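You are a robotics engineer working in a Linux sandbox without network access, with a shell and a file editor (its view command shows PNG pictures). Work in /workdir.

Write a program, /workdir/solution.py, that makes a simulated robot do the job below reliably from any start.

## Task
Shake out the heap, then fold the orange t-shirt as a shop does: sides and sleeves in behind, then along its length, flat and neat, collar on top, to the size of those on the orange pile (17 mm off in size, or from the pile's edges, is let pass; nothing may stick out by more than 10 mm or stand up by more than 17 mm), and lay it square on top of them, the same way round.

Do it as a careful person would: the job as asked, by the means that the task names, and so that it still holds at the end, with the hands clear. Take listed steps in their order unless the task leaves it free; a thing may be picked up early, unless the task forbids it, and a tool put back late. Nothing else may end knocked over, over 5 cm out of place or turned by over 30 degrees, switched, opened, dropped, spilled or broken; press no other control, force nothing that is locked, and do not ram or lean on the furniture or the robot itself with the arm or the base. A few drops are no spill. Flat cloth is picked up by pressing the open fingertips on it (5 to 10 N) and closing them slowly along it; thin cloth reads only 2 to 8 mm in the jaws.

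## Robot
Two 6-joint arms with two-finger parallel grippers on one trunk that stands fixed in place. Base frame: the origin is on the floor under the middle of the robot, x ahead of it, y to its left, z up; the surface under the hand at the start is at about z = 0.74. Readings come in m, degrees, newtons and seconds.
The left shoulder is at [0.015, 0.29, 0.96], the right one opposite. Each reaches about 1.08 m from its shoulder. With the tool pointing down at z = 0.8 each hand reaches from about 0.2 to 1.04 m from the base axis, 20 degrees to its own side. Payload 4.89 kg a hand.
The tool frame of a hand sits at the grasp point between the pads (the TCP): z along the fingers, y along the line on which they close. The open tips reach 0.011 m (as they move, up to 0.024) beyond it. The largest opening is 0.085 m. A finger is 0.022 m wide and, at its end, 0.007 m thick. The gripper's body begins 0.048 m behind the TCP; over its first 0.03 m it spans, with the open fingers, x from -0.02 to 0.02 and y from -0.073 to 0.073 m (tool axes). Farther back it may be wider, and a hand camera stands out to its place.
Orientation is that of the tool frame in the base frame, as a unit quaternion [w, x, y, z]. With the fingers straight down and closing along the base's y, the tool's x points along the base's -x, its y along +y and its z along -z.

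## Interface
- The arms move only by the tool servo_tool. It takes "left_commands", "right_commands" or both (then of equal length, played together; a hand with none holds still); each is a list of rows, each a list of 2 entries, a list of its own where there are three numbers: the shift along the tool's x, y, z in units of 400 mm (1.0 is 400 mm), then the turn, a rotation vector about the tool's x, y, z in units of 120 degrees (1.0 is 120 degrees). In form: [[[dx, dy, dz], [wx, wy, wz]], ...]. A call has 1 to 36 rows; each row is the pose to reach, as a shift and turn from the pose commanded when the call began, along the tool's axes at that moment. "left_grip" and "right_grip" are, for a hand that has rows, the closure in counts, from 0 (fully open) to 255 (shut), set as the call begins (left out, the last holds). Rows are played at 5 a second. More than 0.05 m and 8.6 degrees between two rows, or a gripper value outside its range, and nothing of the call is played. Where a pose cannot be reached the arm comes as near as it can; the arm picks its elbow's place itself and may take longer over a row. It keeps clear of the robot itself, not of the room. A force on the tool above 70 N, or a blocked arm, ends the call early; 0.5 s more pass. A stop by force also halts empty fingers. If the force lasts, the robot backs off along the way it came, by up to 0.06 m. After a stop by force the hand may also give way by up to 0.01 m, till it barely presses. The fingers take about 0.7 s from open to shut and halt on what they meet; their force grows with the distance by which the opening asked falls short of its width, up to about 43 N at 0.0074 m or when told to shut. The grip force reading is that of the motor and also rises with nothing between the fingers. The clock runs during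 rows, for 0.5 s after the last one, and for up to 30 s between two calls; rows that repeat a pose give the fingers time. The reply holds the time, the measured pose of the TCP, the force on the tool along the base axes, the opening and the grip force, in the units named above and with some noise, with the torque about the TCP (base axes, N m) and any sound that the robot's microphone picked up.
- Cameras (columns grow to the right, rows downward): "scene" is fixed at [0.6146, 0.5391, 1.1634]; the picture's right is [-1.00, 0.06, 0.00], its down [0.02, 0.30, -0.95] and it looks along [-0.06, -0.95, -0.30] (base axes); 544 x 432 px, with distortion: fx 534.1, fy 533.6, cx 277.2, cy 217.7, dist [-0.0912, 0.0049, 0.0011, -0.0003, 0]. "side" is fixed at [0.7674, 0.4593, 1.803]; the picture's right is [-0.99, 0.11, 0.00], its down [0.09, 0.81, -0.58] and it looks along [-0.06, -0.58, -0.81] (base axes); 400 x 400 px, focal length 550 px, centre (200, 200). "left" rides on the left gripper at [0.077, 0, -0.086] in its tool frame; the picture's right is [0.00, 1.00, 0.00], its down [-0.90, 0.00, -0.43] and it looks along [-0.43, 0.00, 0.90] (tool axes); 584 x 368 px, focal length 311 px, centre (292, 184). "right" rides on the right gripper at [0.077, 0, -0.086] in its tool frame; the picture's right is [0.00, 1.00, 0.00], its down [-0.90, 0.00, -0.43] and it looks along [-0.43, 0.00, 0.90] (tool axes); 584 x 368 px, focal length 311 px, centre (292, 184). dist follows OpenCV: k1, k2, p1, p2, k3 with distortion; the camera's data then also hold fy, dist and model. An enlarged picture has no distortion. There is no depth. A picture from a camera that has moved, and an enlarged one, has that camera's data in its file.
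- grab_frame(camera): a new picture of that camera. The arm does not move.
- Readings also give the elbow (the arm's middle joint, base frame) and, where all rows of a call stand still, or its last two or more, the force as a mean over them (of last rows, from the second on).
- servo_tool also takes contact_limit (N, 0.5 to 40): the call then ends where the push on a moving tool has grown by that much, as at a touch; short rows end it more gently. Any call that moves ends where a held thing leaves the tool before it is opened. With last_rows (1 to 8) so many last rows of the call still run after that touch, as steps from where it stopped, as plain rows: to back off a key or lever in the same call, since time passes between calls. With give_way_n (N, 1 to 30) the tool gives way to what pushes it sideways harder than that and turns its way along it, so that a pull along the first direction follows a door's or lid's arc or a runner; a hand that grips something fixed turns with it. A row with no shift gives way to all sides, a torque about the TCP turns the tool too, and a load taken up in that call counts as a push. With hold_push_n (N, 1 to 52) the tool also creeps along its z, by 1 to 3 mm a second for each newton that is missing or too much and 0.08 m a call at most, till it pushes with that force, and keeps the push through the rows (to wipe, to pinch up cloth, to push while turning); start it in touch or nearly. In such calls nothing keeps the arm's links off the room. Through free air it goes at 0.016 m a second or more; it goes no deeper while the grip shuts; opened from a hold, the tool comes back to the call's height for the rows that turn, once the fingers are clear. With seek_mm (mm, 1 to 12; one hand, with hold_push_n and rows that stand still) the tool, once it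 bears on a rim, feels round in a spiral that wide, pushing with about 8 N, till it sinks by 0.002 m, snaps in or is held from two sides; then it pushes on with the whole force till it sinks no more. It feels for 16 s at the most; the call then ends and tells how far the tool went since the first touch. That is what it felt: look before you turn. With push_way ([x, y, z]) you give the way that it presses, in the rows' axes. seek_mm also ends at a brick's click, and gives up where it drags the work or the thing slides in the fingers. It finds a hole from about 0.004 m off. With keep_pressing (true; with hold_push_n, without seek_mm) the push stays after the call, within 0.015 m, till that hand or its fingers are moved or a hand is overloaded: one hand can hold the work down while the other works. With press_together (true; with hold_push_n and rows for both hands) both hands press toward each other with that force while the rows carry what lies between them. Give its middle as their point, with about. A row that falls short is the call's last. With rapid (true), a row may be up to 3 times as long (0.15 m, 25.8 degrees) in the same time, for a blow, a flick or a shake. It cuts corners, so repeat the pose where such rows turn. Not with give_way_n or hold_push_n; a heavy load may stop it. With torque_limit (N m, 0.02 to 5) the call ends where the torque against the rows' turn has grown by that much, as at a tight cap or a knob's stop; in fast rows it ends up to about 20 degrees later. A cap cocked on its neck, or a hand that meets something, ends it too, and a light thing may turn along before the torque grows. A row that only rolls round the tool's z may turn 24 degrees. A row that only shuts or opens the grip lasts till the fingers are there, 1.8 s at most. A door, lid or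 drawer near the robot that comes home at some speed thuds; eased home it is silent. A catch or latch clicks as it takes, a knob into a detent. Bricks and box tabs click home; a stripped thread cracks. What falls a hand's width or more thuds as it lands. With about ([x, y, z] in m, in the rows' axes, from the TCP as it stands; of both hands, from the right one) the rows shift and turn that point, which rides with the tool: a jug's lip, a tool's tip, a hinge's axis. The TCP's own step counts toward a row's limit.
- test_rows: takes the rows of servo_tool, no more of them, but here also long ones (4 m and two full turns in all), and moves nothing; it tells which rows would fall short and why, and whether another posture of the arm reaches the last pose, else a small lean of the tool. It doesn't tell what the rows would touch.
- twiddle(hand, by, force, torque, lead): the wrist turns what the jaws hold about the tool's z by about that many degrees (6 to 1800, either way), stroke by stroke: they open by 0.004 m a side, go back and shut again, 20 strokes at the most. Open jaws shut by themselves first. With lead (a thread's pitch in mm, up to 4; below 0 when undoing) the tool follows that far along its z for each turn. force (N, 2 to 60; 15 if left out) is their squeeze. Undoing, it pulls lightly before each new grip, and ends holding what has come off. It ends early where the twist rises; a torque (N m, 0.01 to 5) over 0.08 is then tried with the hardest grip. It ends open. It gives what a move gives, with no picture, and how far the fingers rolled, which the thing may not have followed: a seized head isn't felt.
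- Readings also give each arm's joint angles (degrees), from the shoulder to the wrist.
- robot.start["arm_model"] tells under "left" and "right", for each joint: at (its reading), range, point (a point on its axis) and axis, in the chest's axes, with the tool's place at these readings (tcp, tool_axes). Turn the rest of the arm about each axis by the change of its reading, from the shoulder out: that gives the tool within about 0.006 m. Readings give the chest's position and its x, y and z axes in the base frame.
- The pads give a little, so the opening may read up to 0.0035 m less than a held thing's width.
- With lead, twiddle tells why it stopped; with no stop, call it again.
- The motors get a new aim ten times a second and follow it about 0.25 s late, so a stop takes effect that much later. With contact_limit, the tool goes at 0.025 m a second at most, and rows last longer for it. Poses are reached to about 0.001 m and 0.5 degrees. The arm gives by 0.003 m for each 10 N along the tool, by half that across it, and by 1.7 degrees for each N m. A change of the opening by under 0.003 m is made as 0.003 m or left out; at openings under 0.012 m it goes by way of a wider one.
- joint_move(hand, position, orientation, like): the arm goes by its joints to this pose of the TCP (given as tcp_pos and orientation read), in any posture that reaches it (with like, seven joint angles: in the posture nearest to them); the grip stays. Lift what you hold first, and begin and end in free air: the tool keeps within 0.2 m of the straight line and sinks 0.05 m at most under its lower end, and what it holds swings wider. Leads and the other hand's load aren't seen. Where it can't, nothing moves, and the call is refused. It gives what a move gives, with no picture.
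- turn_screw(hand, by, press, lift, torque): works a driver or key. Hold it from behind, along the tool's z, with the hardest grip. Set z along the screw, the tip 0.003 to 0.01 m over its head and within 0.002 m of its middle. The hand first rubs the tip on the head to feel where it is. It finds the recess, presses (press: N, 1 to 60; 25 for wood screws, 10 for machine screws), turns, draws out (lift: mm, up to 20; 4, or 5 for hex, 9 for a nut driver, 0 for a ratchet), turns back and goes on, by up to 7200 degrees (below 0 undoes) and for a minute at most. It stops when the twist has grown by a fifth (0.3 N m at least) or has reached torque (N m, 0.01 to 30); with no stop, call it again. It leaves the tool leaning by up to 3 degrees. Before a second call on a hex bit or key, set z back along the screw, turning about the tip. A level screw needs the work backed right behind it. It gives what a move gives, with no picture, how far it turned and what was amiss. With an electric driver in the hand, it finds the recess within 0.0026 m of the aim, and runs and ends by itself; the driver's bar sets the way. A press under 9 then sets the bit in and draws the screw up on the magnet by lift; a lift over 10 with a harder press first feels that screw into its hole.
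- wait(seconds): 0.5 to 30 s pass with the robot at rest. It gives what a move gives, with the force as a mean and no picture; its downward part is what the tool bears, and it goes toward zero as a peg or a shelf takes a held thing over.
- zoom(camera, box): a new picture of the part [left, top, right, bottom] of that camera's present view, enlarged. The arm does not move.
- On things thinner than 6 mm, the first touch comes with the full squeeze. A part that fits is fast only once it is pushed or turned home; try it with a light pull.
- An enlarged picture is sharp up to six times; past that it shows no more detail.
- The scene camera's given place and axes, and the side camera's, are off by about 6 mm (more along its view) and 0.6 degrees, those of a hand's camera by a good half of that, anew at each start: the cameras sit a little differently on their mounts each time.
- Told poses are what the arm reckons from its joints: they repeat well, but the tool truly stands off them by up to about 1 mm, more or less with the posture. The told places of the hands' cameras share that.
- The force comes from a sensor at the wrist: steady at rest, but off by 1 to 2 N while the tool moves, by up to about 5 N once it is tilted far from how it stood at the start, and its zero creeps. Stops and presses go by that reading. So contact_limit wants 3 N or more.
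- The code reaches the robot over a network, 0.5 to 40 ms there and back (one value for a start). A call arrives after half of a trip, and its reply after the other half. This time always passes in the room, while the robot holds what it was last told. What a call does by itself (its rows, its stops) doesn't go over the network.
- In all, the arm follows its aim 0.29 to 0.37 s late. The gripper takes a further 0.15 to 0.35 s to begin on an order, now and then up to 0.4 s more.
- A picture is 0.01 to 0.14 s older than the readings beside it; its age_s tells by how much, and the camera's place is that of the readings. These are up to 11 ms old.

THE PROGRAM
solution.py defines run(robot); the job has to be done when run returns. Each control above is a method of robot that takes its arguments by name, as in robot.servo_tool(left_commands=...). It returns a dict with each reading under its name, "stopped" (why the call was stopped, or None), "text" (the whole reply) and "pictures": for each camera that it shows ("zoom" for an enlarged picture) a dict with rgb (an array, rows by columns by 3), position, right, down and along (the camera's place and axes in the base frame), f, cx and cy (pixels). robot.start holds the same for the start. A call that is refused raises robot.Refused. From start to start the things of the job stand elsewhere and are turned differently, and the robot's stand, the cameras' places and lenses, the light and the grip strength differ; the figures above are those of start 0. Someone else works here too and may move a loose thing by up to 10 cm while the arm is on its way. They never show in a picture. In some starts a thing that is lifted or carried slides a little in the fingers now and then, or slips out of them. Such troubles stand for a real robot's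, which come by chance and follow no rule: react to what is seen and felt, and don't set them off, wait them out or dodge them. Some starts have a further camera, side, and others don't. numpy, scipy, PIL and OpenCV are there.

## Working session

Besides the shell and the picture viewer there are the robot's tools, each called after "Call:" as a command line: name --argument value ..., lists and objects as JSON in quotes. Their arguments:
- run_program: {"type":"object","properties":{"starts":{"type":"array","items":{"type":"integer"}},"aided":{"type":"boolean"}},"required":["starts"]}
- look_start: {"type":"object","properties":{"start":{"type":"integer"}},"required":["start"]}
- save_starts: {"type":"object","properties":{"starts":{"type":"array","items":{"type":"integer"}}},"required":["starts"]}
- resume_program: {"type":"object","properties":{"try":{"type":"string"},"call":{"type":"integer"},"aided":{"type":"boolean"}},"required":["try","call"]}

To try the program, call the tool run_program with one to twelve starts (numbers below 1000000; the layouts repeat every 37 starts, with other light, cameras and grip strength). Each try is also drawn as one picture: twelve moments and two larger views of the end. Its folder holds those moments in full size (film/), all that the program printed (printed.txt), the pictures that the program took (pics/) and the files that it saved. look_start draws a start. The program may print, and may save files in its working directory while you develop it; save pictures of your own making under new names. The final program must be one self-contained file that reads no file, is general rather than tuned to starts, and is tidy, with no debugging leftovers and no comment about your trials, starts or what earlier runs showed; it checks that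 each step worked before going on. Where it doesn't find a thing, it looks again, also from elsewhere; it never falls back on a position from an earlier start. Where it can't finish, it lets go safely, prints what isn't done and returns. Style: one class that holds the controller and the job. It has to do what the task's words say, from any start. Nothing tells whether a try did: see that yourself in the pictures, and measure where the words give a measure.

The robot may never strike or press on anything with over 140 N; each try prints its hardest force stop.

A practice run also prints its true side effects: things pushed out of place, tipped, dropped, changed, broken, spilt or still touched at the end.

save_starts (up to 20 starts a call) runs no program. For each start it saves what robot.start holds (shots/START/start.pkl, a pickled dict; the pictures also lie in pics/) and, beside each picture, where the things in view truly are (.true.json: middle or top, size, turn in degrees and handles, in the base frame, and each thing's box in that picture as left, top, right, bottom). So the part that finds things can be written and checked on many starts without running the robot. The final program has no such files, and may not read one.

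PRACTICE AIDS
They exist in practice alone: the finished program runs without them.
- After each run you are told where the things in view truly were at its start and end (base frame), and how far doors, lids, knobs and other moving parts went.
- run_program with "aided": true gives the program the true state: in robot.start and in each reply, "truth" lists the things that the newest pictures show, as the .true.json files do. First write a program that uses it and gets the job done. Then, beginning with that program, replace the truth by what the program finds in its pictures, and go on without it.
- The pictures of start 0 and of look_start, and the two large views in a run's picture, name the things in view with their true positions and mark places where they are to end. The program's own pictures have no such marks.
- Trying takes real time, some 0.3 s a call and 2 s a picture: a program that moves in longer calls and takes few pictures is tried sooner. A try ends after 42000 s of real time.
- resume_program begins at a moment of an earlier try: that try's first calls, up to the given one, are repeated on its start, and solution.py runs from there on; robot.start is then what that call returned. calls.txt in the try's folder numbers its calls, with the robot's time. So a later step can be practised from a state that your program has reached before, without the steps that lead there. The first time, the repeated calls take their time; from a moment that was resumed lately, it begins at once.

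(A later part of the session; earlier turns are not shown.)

```bash
cd /workdir; sed -n 800,1050p src/main.py; cat src/devtail.py
```

```text
            return False
        if self.pinch(poses[0], 0.042, shirt):
            if self.carry(*poses[1:3]) and self.shake() and self.carry(*poses[3:]):
                self.shirt_place, self.last_held = self.work, []
                self.let_go()
            else:
                self.put_down()
        return True

    def lies_flat(self, shirt, hem):
        """Whether the shirt lies wide open on its front at the free place, its collar toward the robot."""
        neck = self.neck(shirt['outline'], hem)
        return (hem['misfit'] < 0.06 and shirt['print area'] < 1e-4
                and abs(np.linalg.norm(neck - hem['middle']) - SHIRT_LENGTH) < 0.02
                and abs(self.angle(-hem['up'])) < 15 and abs(self.angle(neck - hem['middle'], hem['up'])) < 7
                and np.linalg.norm((neck + hem['middle']) / 2 - self.work) < 0.07)

    def open_out(self):
        """Shake the shirt out and lay it flat on its front. Gives its view and its hem."""
        misses = hangs = 0
        while self.state['time_s'] < PATIENCE:
            shirt = self.look_at_shirt(0.58 if self.shaken else 0.48)
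            hem = self.find_hem(shirt['outline']) if self.shaken else None
            if hem and hem['misfit'] > 0.08 and self.shows_front(shirt):
                hem = None
            if self.off_pile(shirt['outline']).min() < 0.005 and self.off_pile(shirt['middle']) < 0.08:
                self.fetch(shirt, misses)
                misses += 1
            elif hem and self.lies_flat(shirt, hem):
                return shirt, hem
            elif hem and hangs < 3 and self.hang_by_hem(shirt, hem):
                hangs += 1
            else:
                misses, hangs = 0 if self.shake_out(shirt, misses // 2 % 4) else misses + 1, 0
        raise RuntimeError('the shirt does not come to lie flat')

    # ------------------------------------------------------------------ folding

    def fold(self, shirt, tracks, opening):
        """Pinch and turn over a part of the shirt. None if it is not picked up, False if it is lost."""
        way, room = self.plan(*tracks)
        if room < 0.005:
            return False
        if not self.pinch(way[0], opening, shirt):
            return None
        done = self.carry(*way[1:], rest=1)
        self.let_go()
        return done

    def fold_side(self, shirt, crease, up, out, bite):
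        """Fold a side and its sleeve in over the line that runs up the shirt from crease."""
        outline = shirt['outline']
        rise, reach = (outline - crease) @ up, (outline - crease) @ out
        hem = self.rim(outline, crease + up * (rise[reach > 0.02].min() + 0.027), out)
        sleeve = outline[np.argmax((reach + 0.25 * rise) * (rise > 0.2))]
        tracks = []
        for place, arch, drop in ((hem - bite * out, 0.025, 0.012), (sleeve - bite * out, 0.055, 0.018)):
            way = 2 * ((place - crease) @ out - 0.0075)
            tracks.append([self.pose(place - share * way * out,
                                     np.interp(share, (0, 0.3, 0.65, 1), (0.003, arch, arch, drop)),
                                     out, -20 * min(1.0, share / 0.7) * out) for share in np.linspace(0, 1, 13)])
        return self.fold(shirt, tracks, 0.042)

    def side_edge(self, shirt, crease, up, out):
        """The line of a folded side, as its start and its way up; None unless it is straight and in place."""
        rise, reach = ((shirt['outline'] - crease) @ way for way in (up, out))
        side = (rise > 0.03) & (rise < SHIRT_LENGTH - 0.06) & (reach > -0.07)
        if side.sum() < 140:
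            return None
        point, direction = self.line_through(shirt['outline'][side & (rise > 0.09)])
        direction *= np.sign(direction @ up)
        stray = (shirt['outline'][side] - point) @ self.across(direction) * (self.across(up) @ out)
        start = point + direction * ((crease - point) @ direction)
        if (stray.max() < 0.012 and stray.min() > -0.03
                and abs((start - crease) @ out) < 0.025 and abs(self.angle(direction, up)) < 6):
            return start, direction

    def fold_sides(self, shirt, hem):
        """Fold both sides in to the pile's width. Gives the strip, or None if it went wrong."""
        width = self.pile['body width'] - SPREAD
        up = self.unit(self.neck(shirt['outline'], hem) - hem['middle'])
        out = -self.across(up)
        crease = hem['middle'] + out * width / 2
        for _ in range(2):
            for bite in (0.012, 0.015, 0.018):
                folded = self.fold_side(shirt, crease, up, out, bite)
                before, shirt = shirt, self.look_at_shirt()
                if folded is not None:
                    break
                crease = crease + shirt['middle'] - before['middle']
            edge = folded and self.side_edge(shirt, crease, up, out)
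            if not edge:
                return None
            up, out = edge[1], -self.across(edge[1]) * np.sign(self.across(edge[1]) @ out)
            crease = edge[0] + out * width
        strip = self.box(shirt, up)
        return strip if abs(strip['body width'] - width) < 0.015 else None

    def fold_in_half(self, strip):
        """Turn the collar half over onto the hem half. False if it went wrong."""
        for bite in (0.018, 0.022, 0.026):
            up, tracks = strip['way'], []
            crease = strip['centre'] + up * (strip['length'] / 2 - self.pile['length'] - 0.009)
            for side in (1, -1):
                line = crease + side * self.across(up) * (strip['body width'] / 2 - 0.016)
                radius = (self.rim(strip['outline'], line, up) - line) @ up - bite - 0.011
                tracks.append([self.pose(line + up * (0.011 + radius * np.cos(turn)),
                                         0.003 + 0.004 * turn + 0.75 * radius * np.sin(turn), up, -3 * turn * up)
                               for turn in np.linspace(0, np.pi, 19)])
            folded = self.fold(strip, tracks, 0.046)
            if folded is not None:
                self.shirt_place = crease - up * self.pile['length'] / 2
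                return folded
            strip = self.box(self.look_at_shirt(), up)
        return False

    def look_at_bundle(self):
        """The folded shirt on the table; None unless it lies print up and has about the pile's size."""
        shirt = self.look_at_shirt(0.42, 0.015)
        if not (self.looks_folded(shirt) and shirt['print area'] > 1e-3 and self.off_pile(shirt['middle']) > 0.1):
            return None
        bundle = self.box(shirt, np.array([1.0, 0.0]))
        fold = self.rim(bundle['outline'], bundle['centre'], -bundle['way'])
        bundle.update(fold=fold, base=0.0)
        if (-0.012 < bundle['length'] - self.pile['length'] < 0.024
                and -0.035 < bundle['width'] - self.pile['width'] < 0.012 and self.print_place(bundle, bundle)[0] < 0):
            return bundle

    def print_place(self, box, thing):
        """The middle of a thing's print in a box's axes."""
        return self.own(box, thing['print'].mean(0))

    # ------------------------------------------------------------------ onto the pile

    def move_bundle(self, bundle, centre, collar, base):
        """Hang the bundle from the middle of its fold and trail it down round a centre, collar end first."""
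        fold, way, clear = bundle['fold'], bundle['way'], self.pile['top'] + 0.26
        end = centre - collar * (self.pile['length'] / 2 - 0.027)
        track = [self.pose(fold + along * way, height, way) for along, height in (
            (0.008, bundle['base'] + 0.008), (0.058, bundle['base'] + 0.1), (0.108, clear))]
        track += [self.pose(end + along * collar, height, collar) for along, height in (
            (0.22, clear), (0.13, base + 0.145), (0.03, base + 0.05), (0.0, base + 0.034))]
        poses = [{'right': self.leaned('right', pose)} for pose in track]
        if min(min(self.arm('right', pose['right'])[0].values()) for pose in poses) < 0:
            raise RuntimeError('the pile is out of reach')
        self.travel({'left': self.aside('left')})
        if not self.pinch(poses[0], 0.05, bundle):
            return False
        if not (self.carry(*poses[1:4], speed=0.035, rest=4) and self.carry(*poses[4:], speed=0.025, rest=1)):
            self.put_down()
            return False
        self.move(self.here(['right'], up=-0.02), contact_limit=3)
        self.let_go(['right'])
        return True

    def laid_fold(self, stack, bundle):
        """Where the middle of the fold lies in the pile's axes, going by the print; None if that is spoilt."""
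        if 0.7 < stack['print area'] / bundle['print area'] < 1.45:
            return (self.print_place(self.pile, stack) - self.print_place(bundle, bundle)
                    + self.own(bundle, bundle['fold']))

    def lies_square(self, stack, bundle):
        """Whether the shirt covers the pile and keeps to its size and its edges."""
        fold, pile = self.laid_fold(stack, bundle), self.pile
        return (fold is not None and np.abs(fold + [pile['length'] / 2, 0]).max() < OFF_SIZE
                and self.off_pile(stack['outline']).max() < OFF_SIZE and stack['jut'] < STICK_OUT
                and all(stack[size] - pile[size] < OFF_SIZE + 0.003 for size in ('length', 'width')))

    def pat_flat(self):
        """Press down what stands up from the shirt on the pile. False if something still does."""
        pile = self.pile
        for pats in (4, 2, 0):
            points, surface = self.heights('right', pile['centre'], pile['top'] + 0.02, 0.12)
            own, rise = self.own(pile, points), median_filter(surface, 11) - pile['top']
            inner = (np.abs(own) < [0.098, 0.06]).all(-1)
            own, rise = own[inner], rise[inner]
            usual, highest = np.percentile(rise, (50, 99))
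            if highest < 0.037:
                break
            for _ in range(pats):
                along, aside = spot = np.clip(own[rise.argmax()], [-0.08, -0.04], [0.07, 0.04])
                self.pat(pile['centre'] + along * pile['way'] + aside * self.across(pile['way']), highest)
                rise = np.where(np.linalg.norm(own - spot, axis=1) < 0.045, 0.0, rise)
        return highest - usual < STAND_UP and highest < 0.048

    def pat(self, place, rise):
        """Press the shut fingers lightly on a place of the laid shirt."""
        over = self.leaned('right', self.pose(place, self.pile['top'] + rise + 0.02))
        self.travel({'right': over}, 0.0)
        self.move({'right': over - [0, 0, rise + 0.015, 0, 0, 0]}, speed=0.005, contact_limit=3)
        self.move({'right': over}, speed=0.02)

    def take_back(self, stack, bundle):
        """Lift the shirt off the pile by its fold, if that can be told, and lay it on the free place."""
        fold, way = self.laid_fold(stack, bundle), self.pile['way']
        self.shirt_place = self.work + [0.08, 0.0]
        if fold is not None:
            fold = self.pile['centre'] + fold[0] * way + fold[1] * self.across(way)
            self.move_bundle({**stack, 'way': way, 'fold': fold, 'base': self.pile['top'] + 0.01},
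                             self.shirt_place, np.array([1.0, 0.0]), 0.0)

    def put_on_pile(self, bundle):
        """Lay the bundle square and flat on the pile. One that does not come to lie so is taken off again."""
        self.measure_pile()
        if not self.move_bundle(bundle, self.pile['centre'], self.pile['way'], self.pile['top']):
            return False
        stack = self.look_at_stack()
        if self.lies_square(stack, bundle):
            flat, stack = self.pat_flat(), self.look_at_stack()
            if flat and self.lies_square(stack, bundle):
                return True
        if self.state['time_s'] > PATIENCE / 2:
            raise RuntimeError('the shirt lies on the pile, but not square and flat')
        self.take_back(stack, bundle)
        return False

    # ------------------------------------------------------------------ the job

    def job(self):
        """Fold the shirt and lay it on the pile; a step that fails is done again from as far back as needed."""
        self.survey()
        bundle = None
        while self.state['time_s'] < PATIENCE:
            if bundle is None:
                strip = self.fold_sides(*self.open_out())
                if not (strip and self.fold_in_half(strip)):
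                    continue
            elif self.put_on_pile(bundle):
                return
            bundle = self.look_at_bundle()
        raise RuntimeError('the shirt is not folded and laid on the pile')

    def clear_hands(self):
        if self.holding():
            self.put_down()
        self.travel({hand: self.aside(hand) for hand in HANDS}, FULL_OPENING)

    def run(self):
        for step in (self.job, self.clear_hands):
            try:
                step()
            except (RuntimeError, self.robot.Refused) as trouble:
                print(f'Not done: {trouble}.')


def run(robot):
    ShirtFolder(robot).run()


# ======================================================================== development harness
import os, re, sys, time, pickle, inspect, traceback
_LOG = open('log.txt', 'a')
def log(*a): print(*a, file=_LOG, flush=True)
START = int((re.search(r'start(\d+)', os.getcwd()) or [0, -1])[1])
def brief(v):
    if isinstance(v, dict): return {k: brief(x) for k, x in v.items() if k not in ('outline', 'print', 'rgb')}
    if isinstance(v, (list, tuple)): return [brief(x) for x in v] if len(v) < 5 else '...'
    if isinstance(v, np.ndarray): return v.round(4).tolist() if v.size < 10 else '...'
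    return round(float(v), 4) if isinstance(v, (float, np.floating)) else v
class Spy:
    def __init__(s, robot): s.r = robot; s.n = 0; s.k = 0; s.t0 = time.time(); s.start = robot.start; s.Refused = robot.Refused; s.truth = None
    def where(s): return '>'.join(f.function for f in inspect.stack(0)[2:12][::-1] if f.function not in ('play', 'move', 'wrapped', 'run', 'job', 'picture', '<genexpr>', '<module>', '_run_code', '_run_module_code', 'run_path', '_run_module_as_main'))[-60:]
    def servo_tool(s, **a):
        r = s.r.servo_tool(**a); s.k += 1
        log('#%d [%s] t=%.1f real=%.0f' % (s.k, s.where(), r['time_s'], time.time() - s.t0), *['%s %s o%.4f F%s' % (h[0], np.round(r[h + '_tcp_pos'], 3).tolist(), r[h + '_opening'], r[h + '_ft_force']) for h in HANDS], 'STOP ' + r['stopped'] if r['stopped'] else '')
        return r
    def seen(s, r):
        s.k += 1
        if r.get('truth'): s.truth = r['truth']
        return r
    def grab_frame(s, **a): return s.seen(s.r.grab_frame(**a))
    def zoom(s, **a): return s.seen(s.r.zoom(**a))
    def wait(s, **a): return s.seen(s.r.wait(**a))
class Dev(ShirtFolder):
    def __init__(s, robot): super().__init__(Spy(robot)); s.n = 0; s.last_pic = None
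    def save(s, name, **data):
        s.n += 1; f = '%02d_%s' % (s.n, name)
        pickle.dump(dict(data, truth=s.robot.truth, call=s.robot.k, pile=s.pile, work=s.work, wall=s.wall, turn=dict(s.camera_turn)), open(f + '.pkl', 'wb'))
        T = [t for t in s.robot.truth or [] if t['name'] == 'orange t-shirt']
        log('saved', f, 'call', s.robot.k, [(t['own_corners'], t['neck'], t['lies_open'], t['top_z']) for t in T])
    def picture(s, hand, box=None):
        s.last_pic = super().picture(hand, box); return s.last_pic
    def look(s, *a):
        t = super().look(*a); s.save('look_' + inspect.stack(0)[2].function.replace('wrapped', inspect.stack(0)[3].function).replace('_', ''), pic=s.last_pic, thing=t); return t
    def find_wall(s, picture, limit):
        s.save('wall', pic=picture, limit=limit); return super().find_wall(picture, limit)
    def still_there(s, hand, place, thing):
        ok = super().still_there(hand, place, thing); s.save('hover', pic=s.last_pic, place=place, thing=thing, ok=ok)
        if not ok: log('NOT THERE', hand, place)
        return ok
    def heights(s, *a):
        r = super().heights(*a); s.save('heights', pic=s.last_pic, result=r); return r
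    def snap(s, cam):
        try: p = s.robot.grab_frame(camera=cam)['pictures'][cam]
        except Exception: return
        s.n += 1; cv2.imwrite('%02d_%s.png' % (s.n, cam), p['rgb'][:, :, ::-1]); s.save('snap')
def _trace(name):
    f = getattr(Dev, name)
    def wrapped(s, *a, **k):
        r = f(s, *a, **k); log('=', name, brief(r[1]) if name == 'plan' else brief(r)); return r
    setattr(Dev, name, wrapped)
for _n in ('plan', 'find_wall', 'find_hem', 'lies_flat', 'side_edge', 'box', 'pinch', 'fold', 'look_at_bundle', 'move_bundle', 'fold_sides', 'lies_square', 'pat_flat', 'shake_out', 'fetch', 'hang_by_hem'):
    if hasattr(Dev, _n): _trace(_n)
```

```bash
cd /workdir; cat dev/ends3.py; cat dev/stages.py; cat dev/off.py; for s in 50 51 77 82 90 104; do echo "=== $s"; grep -E '^= (side_edge|look_at_bundle|move_bundle|lies_square|pat_flat|shake_out|fetch|hang_by_hem|pinch F|fold_sides|lies_flat T)|NOT|STOP [^c]|FORCED|^pat' runs/014_start$s/log.txt | cut -c1-170 | head -40; done
```

```text
import sys; sys.path.insert(0,'/workdir/dev')
from off import *
from fin import prof
import os
ims=[]; pat=sys.argv[2] if len(sys.argv)>2 else 'look_patflat'
for r in sorted(sum((glob.glob('/workdir/runs/'+g) for g in sys.argv[1].split(',')),[])):
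  for f in sorted(glob.glob(r+'/*'+pat+'.pkl')):
    d=load(f); P=d['pile']; T=sorted(tr(d,'folded orange t-shirt'),key=lambda t:-t['centre'][2])
    c,w=(np.array(T[0]['centre'][:2]),S.heading(T[0]['yaw']+90)) if T else (P['centre'],P['way'])
    t=d['thing']; e,lo,hi=prof(t['outline'],c,w,[-.09,-.04,0,.04,.07]); b=S.box(t,w)
    print(os.path.basename(r)[9:],f[-19:-17],'w',np.diff(e).ravel().round().astype(int),'| %.0f %.0f  %.0f %.0f'%(lo,hi,e.min(),e.max()),'box %.0f %.0f turn %.1f pile %.0f %.0f'%(b['length']*1e3,b['width']*1e3,S.angle(b['way'],w),P['length']*1e3,P['width']*1e3),'top',[round((q['top_z']-.782)*1e3) for q in tr(d)])
    A=np.array([w,S.across(w)]); W=S.grid((0,0),0.15,0.001)@A+c
    im=cv2.remap(np.ascontiguousarray(d['pic']['rgb'][:,:,::-1]),(S.pixels(d['pic'],W,t['height'])-0.5).astype(np.float32),None,cv2.INTER_LINEAR)
    cv2.rectangle(im,(150-92,150-111),(150+92,150+111),(255,255,255),1); cv2.putText(im,os.path.basename(r),(4,14),0,0.5,(0,255,0)); ims.append(im)
sheet(ims,6)
import sys; sys.path.insert(0,'/workdir/dev')
from off import *
import os,re
rows=[]; size=int(sys.argv[2]) if len(sys.argv)>2 else 300; pat=sys.argv[3] if len(sys.argv)>3 else 'look_(open|fold|<|square|tidy|lay|job)'
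for r in sorted(sum((glob.glob('/workdir/runs/'+g) for g in sys.argv[1].split(',')),[])):
    ims=[];last=None
    for f in sorted(glob.glob(r+'/*look_*.pkl')):
        if not re.search(pat,f): continue
        d=load(f); t=d['thing']
        if t is None: continue
        if 'look_job' in f and np.linalg.norm(t['middle']-d['pile']['middle'])<0.03: continue
        if 'open' in f and t['area']<0.04 and not ims: continue
        c=(t['outline'].min(0)+t['outline'].max(0))/2; h=0.26 if t['area']>0.06 else 0.16
        v=View(d['pic'],c,h,2*h/size,t['height']).text(os.path.basename(r)[9:]+' '+os.path.basename(f)[:-4].replace('look_',''))
        if last is not None and np.linalg.norm(t['middle']-last['middle'])<0.004 and abs(t['area']-last['area'])<0.002 and 'open' in f: ims.pop()
        ims.append(v.im[:size,:size]); last=t
    if ims: rows.append(np.hstack(ims))
w=max(r.shape[1] for r in rows)
cv2.imwrite('/tmp/a.png',np.vstack([np.pad(r,((0,0),(0,w-r.shape[1]),(0,0))) for r in rows]))
"""Helpers to run src/main.py's perception on stored pictures."""
import sys, pickle, glob, json, numpy as np, cv2, importlib.util
spec = importlib.util.spec_from_file_location('main', '/workdir/src/main.py'); M = importlib.util.module_from_spec(spec); spec.loader.exec_module(M)
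class R: start = {}; Refused = Exception
def new(): return M.ShirtFolder(R)
def conv(p):
    if 'axes' in p: return p
    return {'rgb': p['rgb'], 'place': np.array(p['position'], float), 'axes': np.array([p['right'], p['down'], p['along']], float), 'f': p['f'], 'centre': np.array([p['cx'], p['cy']])}
def load(f):
    d = pickle.load(open(f, 'rb')); d['pic'] = conv(d['pic']); return d
S = new()
class View:
    def __init__(s, pic, c, half=0.33, res=0.001, h=0.004):
        s.c, s.half, s.res = np.array(c[:2], float), half, res
        g = S.grid(s.c, half, res)
        px = (S.pixels(pic, g, h) - 0.5).astype(np.float32)
        s.im = cv2.remap(np.ascontiguousarray(pic['rgb'][:, :, ::-1]), px, None, cv2.INTER_LINEAR)
    def q(s, p): return tuple(int(round(v)) for v in ((np.array(p[:2]) - s.c + s.half) / s.res)[::-1])
    def line(s, pts, col=(0, 255, 0), closed=False): cv2.polylines(s.im, [np.array([s.q(p) for p in pts])], closed, col, 1); return s
    def dot(s, p, col=(255, 255, 0), t=None):
        cv2.circle(s.im, s.q(p), 3, col, -1)
        if t is not None: cv2.putText(s.im, str(t), tuple(np.add(s.q(p), 4).tolist()), 0, 0.45, col)
        return s
    def text(s, t, row=0): cv2.putText(s.im, str(t), (4, 16 + 18 * row), 0, 0.55, (0, 255, 0), 1, cv2.LINE_AA); return s
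    def rect(s, b, col=(255, 0, 0)):
        w, a = b['way'], S.across(b['way'])
        return s.line([b['centre'] + i * w * b['length'] / 2 + j * a * b['width'] / 2 for i, j in ((1, 1), (1, -1), (-1, -1), (-1, 1))], col, True)
def sheet(ims, cols, out='/tmp/a.png', h=None):
    ims = [i.im if isinstance(i, View) else i for i in ims]
    h = h or ims[0].shape[0]
    ims = [cv2.resize(i, (int(i.shape[1] * h / i.shape[0]), h), interpolation=cv2.INTER_AREA) for i in ims]
    rows = [np.hstack(ims[i:i + cols]) for i in range(0, len(ims), cols)]
    w = max(r.shape[1] for r in rows)
    cv2.imwrite(out, np.vstack([np.pad(r, ((0, 0), (0, w - r.shape[1]), (0, 0))) for r in rows]))
def tr(d, name='orange t-shirt'): return [t for t in d['truth'] or [] if t['name'] == name]
=== 50
#32 [open_out>shake_out] t=41.2 real=1283 l [0.711, 0.249, 1.186] o0.0045 F[0.1, -3.8, -1.0] r [0.711, -0.168, 1.185] o0.0032 F[-0.8, 3.6, 0.2] STOP stopped in row 3 (rig
= shake_out True
= hang_by_hem True
= lies_flat True
= side_edge [[0.7931, 0.1556], [-0.9951, -0.0988]]
= side_edge [[0.8094, -0.0104], [-0.9966, -0.0823]]
= fold_sides {'area': 0.066, 'middle': [0.5975, 0.0512], 'height': 0.004, 'print area': 0.0, 'emblem': [0.3586, -0.302], 'centre': [0.5955, 0.0519], 'way': [-0.9959, -0.0
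= look_at_bundle {'area': 0.0311, 'middle': [0.7007, 0.0581], 'height': 0.015, 'print area': 0.0055, 'emblem': [0.7023, 0.0246], 'centre': [0.708, 0.0596], 'way': [0.9969
#118 [put_on_pile>move_bundle>move_bundle] t=181.4 real=4741 l [0.47, 0.38, 1.066] o0.0505 F[0.7, -1.1, -1.4] r [0.581, -0.399, 0.819] o0.0060 F[-1.3, 0.6, 2.4] STOP stop
= move_bundle True
= lies_square True
#134 [put_on_pile>pat_flat>pat_flat>pat>pat] t=200.2 real=4898 l [0.47, 0.38, 1.065] o0.0000 F[0.3, -0.1, -1.0] r [0.674, -0.436, 0.826] o0.0000 F[-1.8, 0.0, 2.5] STOP st
pat [([0.654, -0.42, 0.798], 0.826), ([0.663, -0.414, 0.771], None), ([0.673, -0.417, 0.75], None)]
#138 [put_on_pile>pat_flat>pat_flat>pat>pat] t=206.2 real=4990 l [0.47, 0.38, 1.065] o0.0000 F[-0.1, 0.0, -0.9] r [0.713, -0.414, 0.818] o0.0000 F[-0.4, -0.3, 2.4] STOP s
pat [([0.655, -0.42, 0.797], 0.823), ([0.663, -0.414, 0.771], None), ([0.673, -0.417, 0.75], None)]
#142 [put_on_pile>pat_flat>pat_flat>pat>pat] t=212.2 real=5077 l [0.47, 0.38, 1.065] o0.0000 F[0.2, -0.1, -1.3] r [0.628, -0.427, 0.82] o0.0000 F[-0.6, -0.5, 3.3] STOP st
pat [([0.655, -0.42, 0.797], 0.822), ([0.663, -0.414, 0.771], None), ([0.673, -0.417, 0.75], None)]
#146 [put_on_pile>pat_flat>pat_flat>pat>pat] t=218.6 real=5167 l [0.47, 0.38, 1.065] o0.0000 F[0.2, -0.5, -0.7] r [0.726, -0.464, 0.812] o0.0000 F[-0.6, -0.8, 2.0] STOP s
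pat [([0.656, -0.42, 0.797], 0.822), ([0.663, -0.414, 0.771], None), ([0.673, -0.417, 0.75], None)]
#159 [put_on_pile>pat_flat>pat_flat>pat>pat] t=233.0 real=5277 l [0.47, 0.38, 1.065] o0.0000 F[1.2, -0.1, -0.2] r [0.672, -0.433, 0.823] o0.0000 F[-0.4, 0.4, 2.9] STOP st
pat [([0.656, -0.42, 0.796], 0.821), ([0.663, -0.414, 0.771], None), ([0.673, -0.417, 0.75], None)]
#163 [put_on_pile>pat_flat>pat_flat>pat>pat] t=239.1 real=5357 l [0.47, 0.38, 1.065] o0.0000 F[1.3, -0.2, -0.4] r [0.577, -0.439, 0.814] o0.0000 F[-0.3, -0.8, 2.8] STOP s
pat [([0.656, -0.42, 0.796], 0.821), ([0.663, -0.414, 0.771], None), ([0.673, -0.417, 0.75], None)]
= pat_flat True
= lies_square True
=== 51
= shake_out True
= hang_by_hem True
= lies_flat True
= side_edge [[0.8072, 0.1103], [-1.0, 0.004]]
= side_edge [[0.8065, -0.0554], [-0.9999, 0.0153]]
= fold_sides {'area': 0.0661, 'middle': [0.5994, 0.0286], 'height': 0.004, 'print area': 0.0, 'emblem': [0.3656, -0.3124], 'centre': [0.5998, 0.0276], 'way': [-0.9999, 0.
= look_at_bundle {'area': 0.0333, 'middle': [0.7214, 0.0306], 'height': 0.015, 'print area': 0.0052, 'emblem': [0.7121, 0.0045], 'centre': [0.7257, 0.0313], 'way': [1.0, 
#129 [put_on_pile>move_bundle>move_bundle] t=198.8 real=4961 l [0.47, 0.381, 1.065] o0.0504 F[0.5, 1.0, 0.0] r [0.42, -0.419, 0.815] o0.0067 F[0.5, -0.1, 2.9] STOP stoppe
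= move_bundle True
= lies_square False
= look_at_bundle None
#184 [open_out>fetch>pinch] t=258.6 real=5205 l [0.47, 0.38, 1.065] o0.0451 F[0.3, 0.5, -0.2] r [0.504, -0.449, 0.884] o0.0451 F[0.2, -0.9, 1.0] STOP stopped in row 1 (ri
= pinch False
= fetch None
= fetch None
#238 [open_out>shake_out] t=335.1 real=6408 l [0.712, 0.186, 1.184] o0.0040 F[0.7, -2.7, -0.5] r [0.71, -0.105, 1.184] o0.0044 F[0.3, 2.7, 0.4] STOP stopped in row 2 (rig
= shake_out True
= hang_by_hem True
= hang_by_hem True
= hang_by_hem True
= shake_out True
= shake_out True
= shake_out True
= shake_out True
= shake_out True
= shake_out True
= shake_out True
=== 77
= shake_out True
= hang_by_hem True
= lies_flat True
= side_edge [[0.7984, 0.1821], [-0.9983, -0.0583]]
= side_edge [[0.8079, 0.0201], [-0.9972, -0.0748]]
= fold_sides {'area': 0.0663, 'middle': [0.5976, 0.0864], 'height': 0.004, 'print area': 0.0, 'emblem': [0.3606, -0.2709], 'centre': [0.6022, 0.0857], 'way': [-0.9973, -0
= look_at_bundle {'area': 0.0354, 'middle': [0.717, 0.0898], 'height': 0.015, 'print area': 0.006, 'emblem': [0.7225, 0.0552], 'centre': [0.7237, 0.0918], 'way': [0.9938,
#118 [put_on_pile>move_bundle>move_bundle] t=181.8 real=4813 l [0.47, 0.381, 1.065] o0.0504 F[-0.3, 0.3, -0.9] r [0.324, -0.281, 0.817] o0.0048 F[-0.7, 1.3, 1.9] STOP sto
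= move_bundle True
= lies_square True
FORCED relay
= move_bundle True
= look_at_bundle {'area': 0.0372, 'middle': [0.6625, 0.0902], 'height': 0.015, 'print area': 0.0057, 'emblem': [0.6561, 0.0537], 'centre': [0.6649, 0.0911], 'way': [0.999
#157 [put_on_pile>move_bundle>move_bundle] t=242.8 real=5897 l [0.47, 0.38, 1.065] o0.0504 F[-0.5, 0.1, 0.2] r [0.324, -0.281, 0.818] o0.0051 F[-0.9, 0.9, 1.6] STOP stopp
= move_bundle True
= lies_square True
#173 [put_on_pile>pat_flat>pat_flat>pat>pat] t=260.7 real=6023 l [0.47, 0.38, 1.065] o0.0000 F[0.6, 1.2, 0.5] r [0.478, -0.323, 0.814] o0.0000 F[-0.1, 0.8, 2.3] STOP stop
pat [([0.402, -0.282, 0.798], 0.824), ([0.409, -0.283, 0.771], None), ([0.419, -0.281, 0.75], None)]
#177 [put_on_pile>pat_flat>pat_flat>pat>pat] t=266.3 real=6095 l [0.47, 0.38, 1.065] o0.0000 F[0.6, 0.5, -0.2] r [0.418, -0.268, 0.823] o0.0000 F[-0.3, 0.5, 0.3] STOP sto
pat [([0.402, -0.281, 0.797], 0.819), ([0.409, -0.283, 0.771], None), ([0.419, -0.281, 0.75], None)]
#181 [put_on_pile>pat_flat>pat_flat>pat>pat] t=271.9 real=6194 l [0.47, 0.38, 1.065] o0.0000 F[-0.1, 0.5, 0.9] r [0.434, -0.242, 0.82] o0.0000 F[-0.7, 0.8, 2.8] STOP stop
pat [([0.402, -0.281, 0.796], 0.818), ([0.409, -0.283, 0.771], None), ([0.419, -0.281, 0.75], None)]
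#185 [put_on_pile>pat_flat>pat_flat>pat>pat] t=278.0 real=6292 l [0.47, 0.38, 1.065] o0.0000 F[0.7, -0.6, 0.4] r [0.328, -0.241, 0.814] o0.0000 F[-1.9, 0.0, 3.1] STOP sto
pat [([0.402, -0.281, 0.796], 0.818), ([0.409, -0.283, 0.771], None), ([0.419, -0.281, 0.75], None)]
#198 [put_on_pile>pat_flat>pat_flat>pat>pat] t=291.6 real=6391 l [0.47, 0.379, 1.066] o0.0000 F[0.2, 1.0, 0.1] r [0.478, -0.324, 0.813] o0.0000 F[-1.1, 0.3, 3.6] STOP sto
pat [([0.402, -0.281, 0.796], 0.818), ([0.409, -0.283, 0.771], None), ([0.419, -0.281, 0.75], None)]
#202 [put_on_pile>pat_flat>pat_flat>pat>pat] t=297.1 real=6479 l [0.47, 0.379, 1.066] o0.0000 F[0.5, 0.0, -0.1] r [0.423, -0.288, 0.818] o0.0000 F[-0.9, 0.4, 3.4] STOP st
pat [([0.402, -0.281, 0.795], 0.817), ([0.409, -0.283, 0.771], None), ([0.419, -0.281, 0.75], None)]
= pat_flat True
= lies_square True
=== 82
= shake_out True
= hang_by_hem True
= lies_flat True
= side_edge [[0.8083, 0.1178], [-0.9999, 0.0146]]
= side_edge [[0.8059, -0.0472], [-0.9994, 0.0343]]
= fold_sides {'area': 0.0667, 'middle': [0.6012, 0.0378], 'height': 0.004, 'print area': 0.0, 'emblem': [0.3608, -0.3087], 'centre': [0.5999, 0.0377], 'way': [-0.9996, 0.
= look_at_bundle {'area': 0.0339, 'middle': [0.7178, 0.0365], 'height': 0.015, 'print area': 0.0063, 'emblem': [0.713, 0.0038], 'centre': [0.7243, 0.0363], 'way': [0.9985
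#117 [put_on_pile>move_bundle>move_bundle] t=185.2 real=4812 l [0.47, 0.38, 1.065] o0.0505 F[-0.2, 0.0, -0.3] r [0.523, -0.652, 0.817] o0.0059 F[-0.1, -0.2, 3.0] STOP sto
= move_bundle True
= lies_square False
= look_at_bundle None
= fetch None
#184 [open_out>shake_out] t=271.4 real=6037 l [0.71, 0.208, 1.183] o0.0059 F[-0.2, -3.8, -1.3] r [0.709, -0.127, 1.184] o0.0033 F[-0.8, 3.6, -0.1] STOP stopped in row 2 (
= shake_out True
= shake_out True
= hang_by_hem True
= hang_by_hem True
= lies_flat True
= side_edge [[0.8134, 0.1147], [-0.9998, 0.0221]]
= side_edge [[0.8095, -0.0561], [-0.9994, 0.0355]]
= fold_sides {'area': 0.0686, 'middle': [0.6126, 0.032], 'height': 0.004, 'print area': 0.0, 'emblem': [0.3677, -0.3154], 'centre': [0.6101, 0.0322], 'way': [-0.9998, 0.0
= look_at_bundle {'area': 0.0338, 'middle': [0.7163, 0.0319], 'height': 0.015, 'print area': 0.0059, 'emblem': [0.6956, -0.0034], 'centre': [0.7214, 0.032], 'way': [0.998
#296 [put_on_pile>move_bundle>move_bundle] t=461.9 real=8901 l [0.47, 0.38, 1.065] o0.0505 F[0.2, 0.2, -1.0] r [0.523, -0.652, 0.818] o0.0043 F[-0.1, -0.4, 1.5] STOP stop
= move_bundle True
= lies_square False
=== 90
#36 [open_out>shake_out] t=42.8 real=1260 l [0.71, 0.252, 1.185] o0.0027 F[0.5, -3.9, -0.2] r [0.71, -0.172, 1.186] o0.0023 F[-0.6, 4.4, -0.3] STOP stopped in row 3 (righ
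= shake_out True
= hang_by_hem True
= lies_flat True
= side_edge [[0.8053, 0.1355], [-0.9986, -0.0526]]
= side_edge [[0.814, -0.0292], [-0.999, -0.0437]]
= fold_sides {'area': 0.0675, 'middle': [0.602, 0.0411], 'height': 0.004, 'print area': 0.0, 'emblem': [0.3634, -0.3139], 'centre': [0.6015, 0.0395], 'way': [-0.999, -0.0
= look_at_bundle {'area': 0.035, 'middle': [0.7227, 0.0498], 'height': 0.015, 'print area': 0.0062, 'emblem': [0.7241, 0.0172], 'centre': [0.7291, 0.0513], 'way': [0.9991
FORCED offset
#129 [put_on_pile>move_bundle>move_bundle] t=184.4 real=4639 l [0.47, 0.38, 1.065] o0.0503 F[0.7, 0.2, 0.6] r [0.437, -0.46, 0.818] o0.0055 F[0.4, 0.8, 2.2] STOP stopped 
= move_bundle True
= lies_square False
#149 [put_on_pile>take_back>move_bundle>move_bundle] t=215.2 real=5127 l [0.47, 0.38, 1.066] o0.0503 F[0.1, 0.8, 0.1] r [0.586, 0.042, 0.783] o0.0055 F[0.0, 0.1, 2.3] STO
= move_bundle True
= look_at_bundle None
#166 [open_out>shake_out] t=238.1 real=5520 l [0.714, 0.165, 1.183] o0.0070 F[0.6, -6.3, -0.2] r [0.709, -0.084, 1.184] o0.0035 F[-0.5, 7.0, 0.5] STOP stopped in row 1 (r
= shake_out True
= hang_by_hem True
= hang_by_hem True
= hang_by_hem True
= lies_flat True
= side_edge [[0.8116, 0.1409], [-0.9993, -0.0382]]
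= side_edge [[0.818, -0.035], [-1.0, -0.003]]
= fold_sides {'area': 0.0683, 'middle': [0.6105, 0.0457], 'height': 0.004, 'print area': 0.0, 'emblem': [0.3689, -0.3027], 'centre': [0.6091, 0.0473], 'way': [-1.0, -0.00
= look_at_bundle None
#271 [open_out>shake_out] t=408.8 real=7916 l [0.711, 0.164, 1.183] o0.0051 F[0.4, -4.9, -0.2] r [0.709, -0.086, 1.183] o0.0023 F[-1.0, 6.3, -0.2] STOP stopped in row 1 (
= shake_out True
= shake_out True
= shake_out True
= shake_out True
#343 [open_out>shake_out] t=527.9 real=9966 l [0.711, 0.242, 1.184] o0.0035 F[0.0, -3.6, -0.2] r [0.711, -0.162, 1.184] o0.0066 F[0.2, 4.2, -1.0] STOP stopped in row 1 (l
= shake_out True
= shake_out True
= shake_out True
= shake_out True
= shake_out True
=== 104
#32 [open_out>shake_out] t=40.2 real=1292 l [0.71, 0.249, 1.184] o0.0035 F[-0.4, -3.9, -1.0] r [0.71, -0.17, 1.185] o0.0024 F[-0.5, 4.6, -0.3] STOP stopped in row 3 (left
= shake_out True
= hang_by_hem True
= lies_flat True
= side_edge [[0.8021, 0.1233], [-1.0, 0.0038]]
= side_edge [[0.8001, -0.0621], [-0.9978, 0.0657]]
= fold_sides {'area': 0.0697, 'middle': [0.5996, 0.0348], 'height': 0.004, 'print area': 0.0, 'emblem': [0.3567, -0.311], 'centre': [0.5925, 0.0379], 'way': [-0.9996, 0.0
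= look_at_bundle {'area': 0.0368, 'middle': [0.7092, 0.0277], 'height': 0.015, 'print area': 0.0061, 'emblem': [0.7037, 0.0028], 'centre': [0.7176, 0.0245], 'way': [0.999
FORCED drop
= move_bundle False
= look_at_bundle None
= pinch False
= fetch None
= fetch None
#195 [open_out>shake_out] t=293.1 real=6051 l [0.709, 0.157, 1.184] o0.0032 F[-0.7, -9.6, -1.0] r [0.712, -0.078, 1.181] o0.0056 F[-0.1, 10.8, 0.4] STOP stopped in row 1 
= shake_out True
= shake_out True
= hang_by_hem True
= lies_flat True
= side_edge [[0.8123, 0.1279], [-0.9998, -0.0208]]
= side_edge [[0.8153, -0.0535], [-0.9998, 0.0213]]
= fold_sides {'area': 0.0688, 'middle': [0.6071, 0.0348], 'height': 0.004, 'print area': 0.0, 'emblem': [0.3657, -0.3199], 'centre': [0.6037, 0.0327], 'way': [-1.0, -0.00
= look_at_bundle None
#287 [open_out>shake_out] t=444.5 real=8388 l [0.708, 0.165, 1.183] o0.0045 F[-0.4, -6.6, -0.2] r [0.711, -0.082, 1.183] o0.0072 F[0.0, 7.0, -0.1] STOP stopped in row 1 (
= shake_out True
#305 [open_out>shake_out] t=473.4 real=8944 l [0.71, 0.247, 1.185] o0.0051 F[-0.1, -3.0, -1.0] r [0.712, -0.167, 1.185] o0.0040 F[-0.3, 3.6, -0.1] STOP stopped in row 1 (
= shake_out True
= shake_out True
= shake_out True
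= shake_out True
= shake_out True
= shake_out True
= shake_out True
```

```bash
cd /workdir; ls runs/014_start50 | tail -32; python3 dev/ends3.py '014_*' look_putonpile
```

```text
07_look_openout.pkl
08_look_openout.pkl
09_hover.pkl
10_hover.pkl
11_look_openout.pkl
12_hover.pkl
13_hover.pkl
14_look_foldsides.pkl
15_hover.pkl
16_hover.pkl
17_look_foldsides.pkl
18_hover.pkl
19_hover.pkl
20_look_lookatbundle.pkl
21_look_putonpile.pkl
22_hover.pkl
23_scene.png
24_snap.pkl
25_look_putonpile.pkl
26_heights.pkl
27_heights.pkl
28_heights.pkl
29_look_putonpile.pkl
30_scene.png
31_snap.pkl
calls.txt
film
film.png
log.txt
pics
printed.txt
solution.py
104 _l w [178 182 184 183 183] | -112 109  -93 92 box 221 185 turn -0.9 pile 221 185 top [-2]
50 _l w [173 178 181 181 182] | -110 111  -91 91 box 221 183 turn -0.4 pile 221 184 top [5]
50 _l w [161 167 173 179 180] | -113 110  -96 84 box 218 181 turn -3.0 pile 221 183 top [48]
50 _l w [160 168 175 181 181] | -112 119  -97 85 box 227 182 turn -3.3 pile 221 183 top [39]
51 _l w [177 180 183 183 183] | -113 110  -92 93 box 223 184 turn -0.0 pile 223 184 top [2]
51 _l w [167 171 174 172 173] | -111 118  -87 87 box 229 176 turn 0.2 pile 223 184 top [54]
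77 _l w [174 179 182 182 183] | -113 111  -91 93 box 223 184 turn 0.4 pile 223 184 top [0]
77 _l w [163 166 173 175 175] | -111 117  -90 86 box 228 178 turn -1.0 pile 223 184 top [38]
77 _l w [163 166 173 175 174] | -111 116  -90 86 box 228 177 turn -1.0 pile 223 184 top [38]
77 _l w [174 178 182 182 183] | -113 111  -91 93 box 223 184 turn 0.4 pile 223 184 top [-4]
77 _l w [165 168 175 183 179] | -112 121  -88 96 box 231 183 turn 3.5 pile 223 184 top [43]
77 _l w [167 168 174 184 182] | -114 123  -88 96 box 233 184 turn 2.8 pile 223 184 top [35]
82 _l w [175 179 183 182 182] | -111 109  -90 93 box 220 184 turn -0.1 pile 220 184 top [2]
82 _l w [163 167 175 178 183] | -107 117  -94 89 box 225 183 turn -3.0 pile 220 184 top [44]
82 _l w [175 179 182 182 183] | -111 109  -90 93 box 220 184 turn -0.2 pile 220 184 top [3]
82 _l w [168 171 173 169 170] | -107 112  -86 88 box 220 174 turn 1.2 pile 220 184 top [49]
90 _l w [179 182 185 184 183] | -114 108  -91 94 box 223 185 turn -0.5 pile 222 185 top [-2]
90 _l w [203 205 211 204 200] | -137 97  -83 127 box 234 211 turn -0.7 pile 223 185 top [39]
```

View /tmp/a.png

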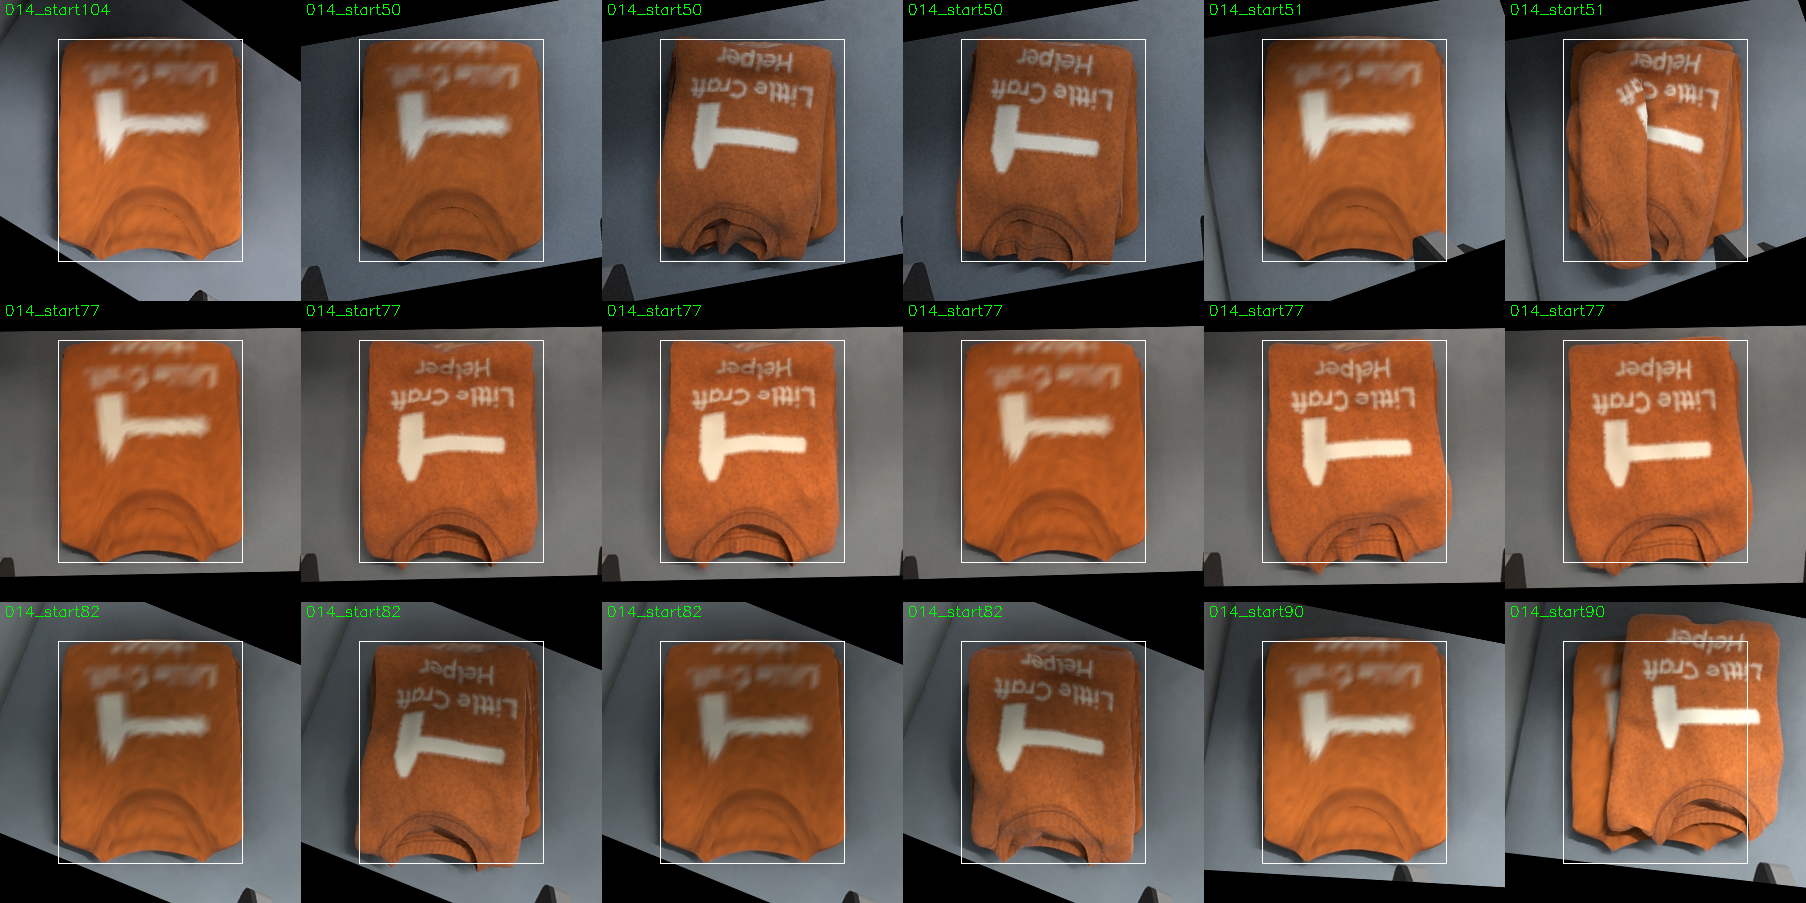

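```bash
cd /workdir; cp src/main.py src/main_014.py; sed -n '/def fold_in_half/,$p' src/main_013.py; ls runs/013_start53 | tail -22
```

```text
    def fold_in_half(self, strip):
        """Turn the collar half over onto the hem half. False if it went wrong."""
        for bite in (0.018, 0.022, 0.026):
            up, tracks = strip['way'], []
            crease = strip['centre'] + up * (strip['length'] / 2 - self.pile['length'] - 0.017)
            for side in (1, -1):
                line = crease + side * self.across(up) * (strip['body width'] / 2 - 0.016)
                radius = (self.rim(strip['outline'], line, up) - line) @ up - bite - 0.011
                tracks.append([self.pose(line + up * (0.011 + radius * np.cos(turn)),
                                         0.003 + 0.004 * turn + 0.75 * radius * np.sin(turn), up, -3 * turn * up)
                               for turn in np.linspace(0, np.pi, 19)])
            folded = self.fold(strip, tracks, 0.046)
            if folded is not None:
                self.shirt_place = crease - up * self.pile['length'] / 2
                return folded
            strip = self.box(self.look_at_shirt(), up)
        return False

    def look_at_bundle(self):
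        """The folded shirt on the table; None unless it lies print up and has about the pile's size."""
        shirt = self.look_at_shirt(0.42, 0.015)
        if not (self.looks_folded(shirt) and shirt['print area'] > 1e-3):
            return None
        bundle = self.box(shirt, np.array([1.0, 0.0]))
        way = bundle['way']
        if not (-0.012 < bundle['length'] - self.pile['length'] < 0.028
                and -0.028 < bundle['width'] - self.pile['width'] < 0.012
                and (bundle['centre'] - bundle['print'].mean(0)) @ way > 0):
            return None
        aside = self.across(way) * (bundle['body width'] / 2 - 0.018)
        return {**bundle, 'base': 0.0,
                'fold': [self.rim(bundle['outline'], bundle['centre'] + side * aside, -way) for side in (1, -1)]}

    # ------------------------------------------------------------------ onto the pile

    def move_bundle(self, bundle, centre, collar, base):
        """Hang the bundle from its fold and trail it down round a centre, its collar end first."""
        way, left = bundle['way'], self.across(bundle['way'])
        pinches = [self.pose(place + 0.008 * way, bundle['base'] + 0.008, way, tilt * left)
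                   for place, tilt in zip(bundle['fold'], (24, 14))]
        middle = (pinches[0][:2] + pinches[1][:2]) / 2
        end = centre - collar * (self.pile['length'] / 2 - 0.022)
        for short in (0.0, 0.008, 0.016, 0.024):
            stations = [(middle + 0.05 * way, bundle['base'] + 0.1, way),
                        (middle + 0.1 * way, self.pile['top'] + 0.26, way),
                        (end + 0.228 * collar + short * self.unit(SHOULDER['left'][:2] - end),
                         self.pile['top'] + 0.26, collar)]
            stations += [(end + along * collar, base + height, collar)
                         for along, height in ((0.13, 0.145), (0.03, 0.05), (0.0, 0.034))]
            poses, room = self.plan(*self.abreast(pinches, stations))
            if room > 0:
                break
        else:
            raise RuntimeError('the pile is out of reach')
        if not self.pinch(poses[0], 0.05, bundle):
            return False
        if not (self.carry(*poses[1:4], speed=0.035, rest=3) and self.carry(*poses[4:], speed=0.025, rest=1)):
            self.put_down()
            return False
        self.move(self.here(up=-0.02), contact_limit=3)
        self.let_go()
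        return True

    def look_at_stack(self):
        """The pile with the shirt on it, seen as one thing."""
        stack = self.look('right', self.pile['middle'], self.pile['top'] + 0.38, self.pile['top'] + 0.018,
                          lambda thing: True)
        if stack is None:
            raise RuntimeError('the pile is not to be seen')
        return self.box(stack, self.pile['way'])

    def lies_square(self, stack):
        """Whether the shirt lies print up and, with the pile under it, is no larger than the pile alone."""
        return (stack['print area'] > 1e-3 and (stack['centre'] - stack['print'].mean(0)) @ stack['way'] > 0
                and all(stack[size] - self.pile[size] < OFF_SIZE + 0.003 for size in ('length', 'width')))

    def pat_flat(self, stack):
        """Press down what stands up from the shirt on the pile. False if something still does."""
        axes = np.array([stack['way'], self.across(stack['way'])])
        for pats in (5, 3, 0):
            points, surface = self.heights('right', stack['centre'], self.pile['top'] + 0.02, 0.12)
            inner = (np.abs((points - stack['centre']) @ axes.T) < [0.098, 0.068]).all(-1)
            points, rise = points[inner], median_filter(surface, 11)[inner] - self.pile['top']
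            usual, highest = np.percentile(rise, (50, 99))
            if highest < 0.036:
                break
            for _ in range(pats):
                place, height = points[rise.argmax()], min(rise.max(), highest)
                self.pat(place, self.pile['top'] + height)
                rise = np.where(np.linalg.norm(points - place, axis=1) < 0.05, usual - 0.005, rise)
        return highest - usual < STAND_UP

    def pat(self, place, height):
        over = self.leaned('right', self.pose(place, height + 0.04))
        self.travel({'right': over}, 0.012)
        self.move({'right': over - [0, 0, 0.05, 0, 0, 0]}, speed=0.015, rest=3, hold_push_n=12)
        self.move({'right': over}, speed=0.02)

    def take_back(self, stack):
        """Lift the shirt off the pile by its fold and lay it on the free place again."""
        way = self.pile['way']
        fold = self.pile['centre'] - way * (self.pile['length'] / 2 + 0.003)
        aside = self.across(way) * (self.pile['width'] / 2 - 0.022)
        laid = {**stack, 'way': way, 'base': self.pile['top'] + 0.006, 'fold': [fold + aside, fold - aside]}
        self.shirt_place = self.work + [0.08, 0.0]
        any(self.move_bundle(laid, self.shirt_place, np.array([1.0, 0.0]), 0.0) for _ in range(2))

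    # ------------------------------------------------------------------ the job

    def job(self):
        """Fold the shirt and lay it on the pile; a step that fails is done again from as far back as needed."""
        self.survey()
        bundle = None
        while self.state['time_s'] < PATIENCE:
            if bundle is None:
                strip = self.fold_sides(*self.open_out())
                if not (strip and self.fold_in_half(strip)):
                    continue
            else:
                self.measure_pile()
                if self.move_bundle(bundle, self.pile['centre'], self.pile['way'], self.pile['top']):
                    stack = self.look_at_stack()
                    if self.lies_square(stack) and self.pat_flat(stack):
                        return
                    if self.state['time_s'] > PATIENCE / 2:
                        raise RuntimeError('the shirt lies on the pile, but not square and flat')
                    self.take_back(stack)
            bundle = self.look_at_bundle()
        raise RuntimeError('the shirt is not folded and laid on the pile')

    def clear_hands(self):
        if self.holding():
            self.put_down()
        self.travel({hand: self.aside(hand) for hand in HANDS}, FULL_OPENING)

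    def run(self):
        for step in (self.job, self.clear_hands):
            try:
                step()
            except (RuntimeError, self.robot.Refused) as trouble:
                print(f'Not done: {trouble}.')


def run(robot):
    ShirtFolder(robot).run()
27_snap.pkl
28_look_job.pkl
29_heights.pkl
30_heights.pkl
31_heights.pkl
32_look_patflat.pkl
33_hover.pkl
34_hover.pkl
35_hover.pkl
36_look_lookatbundle.pkl
37_look_lookatbundle.pkl
38_look_lookatbundle.pkl
39_look_lookatbundle.pkl
40_scene.png
41_snap.pkl
calls.txt
film
film.png
log.txt
pics
printed.txt
solution.py
```

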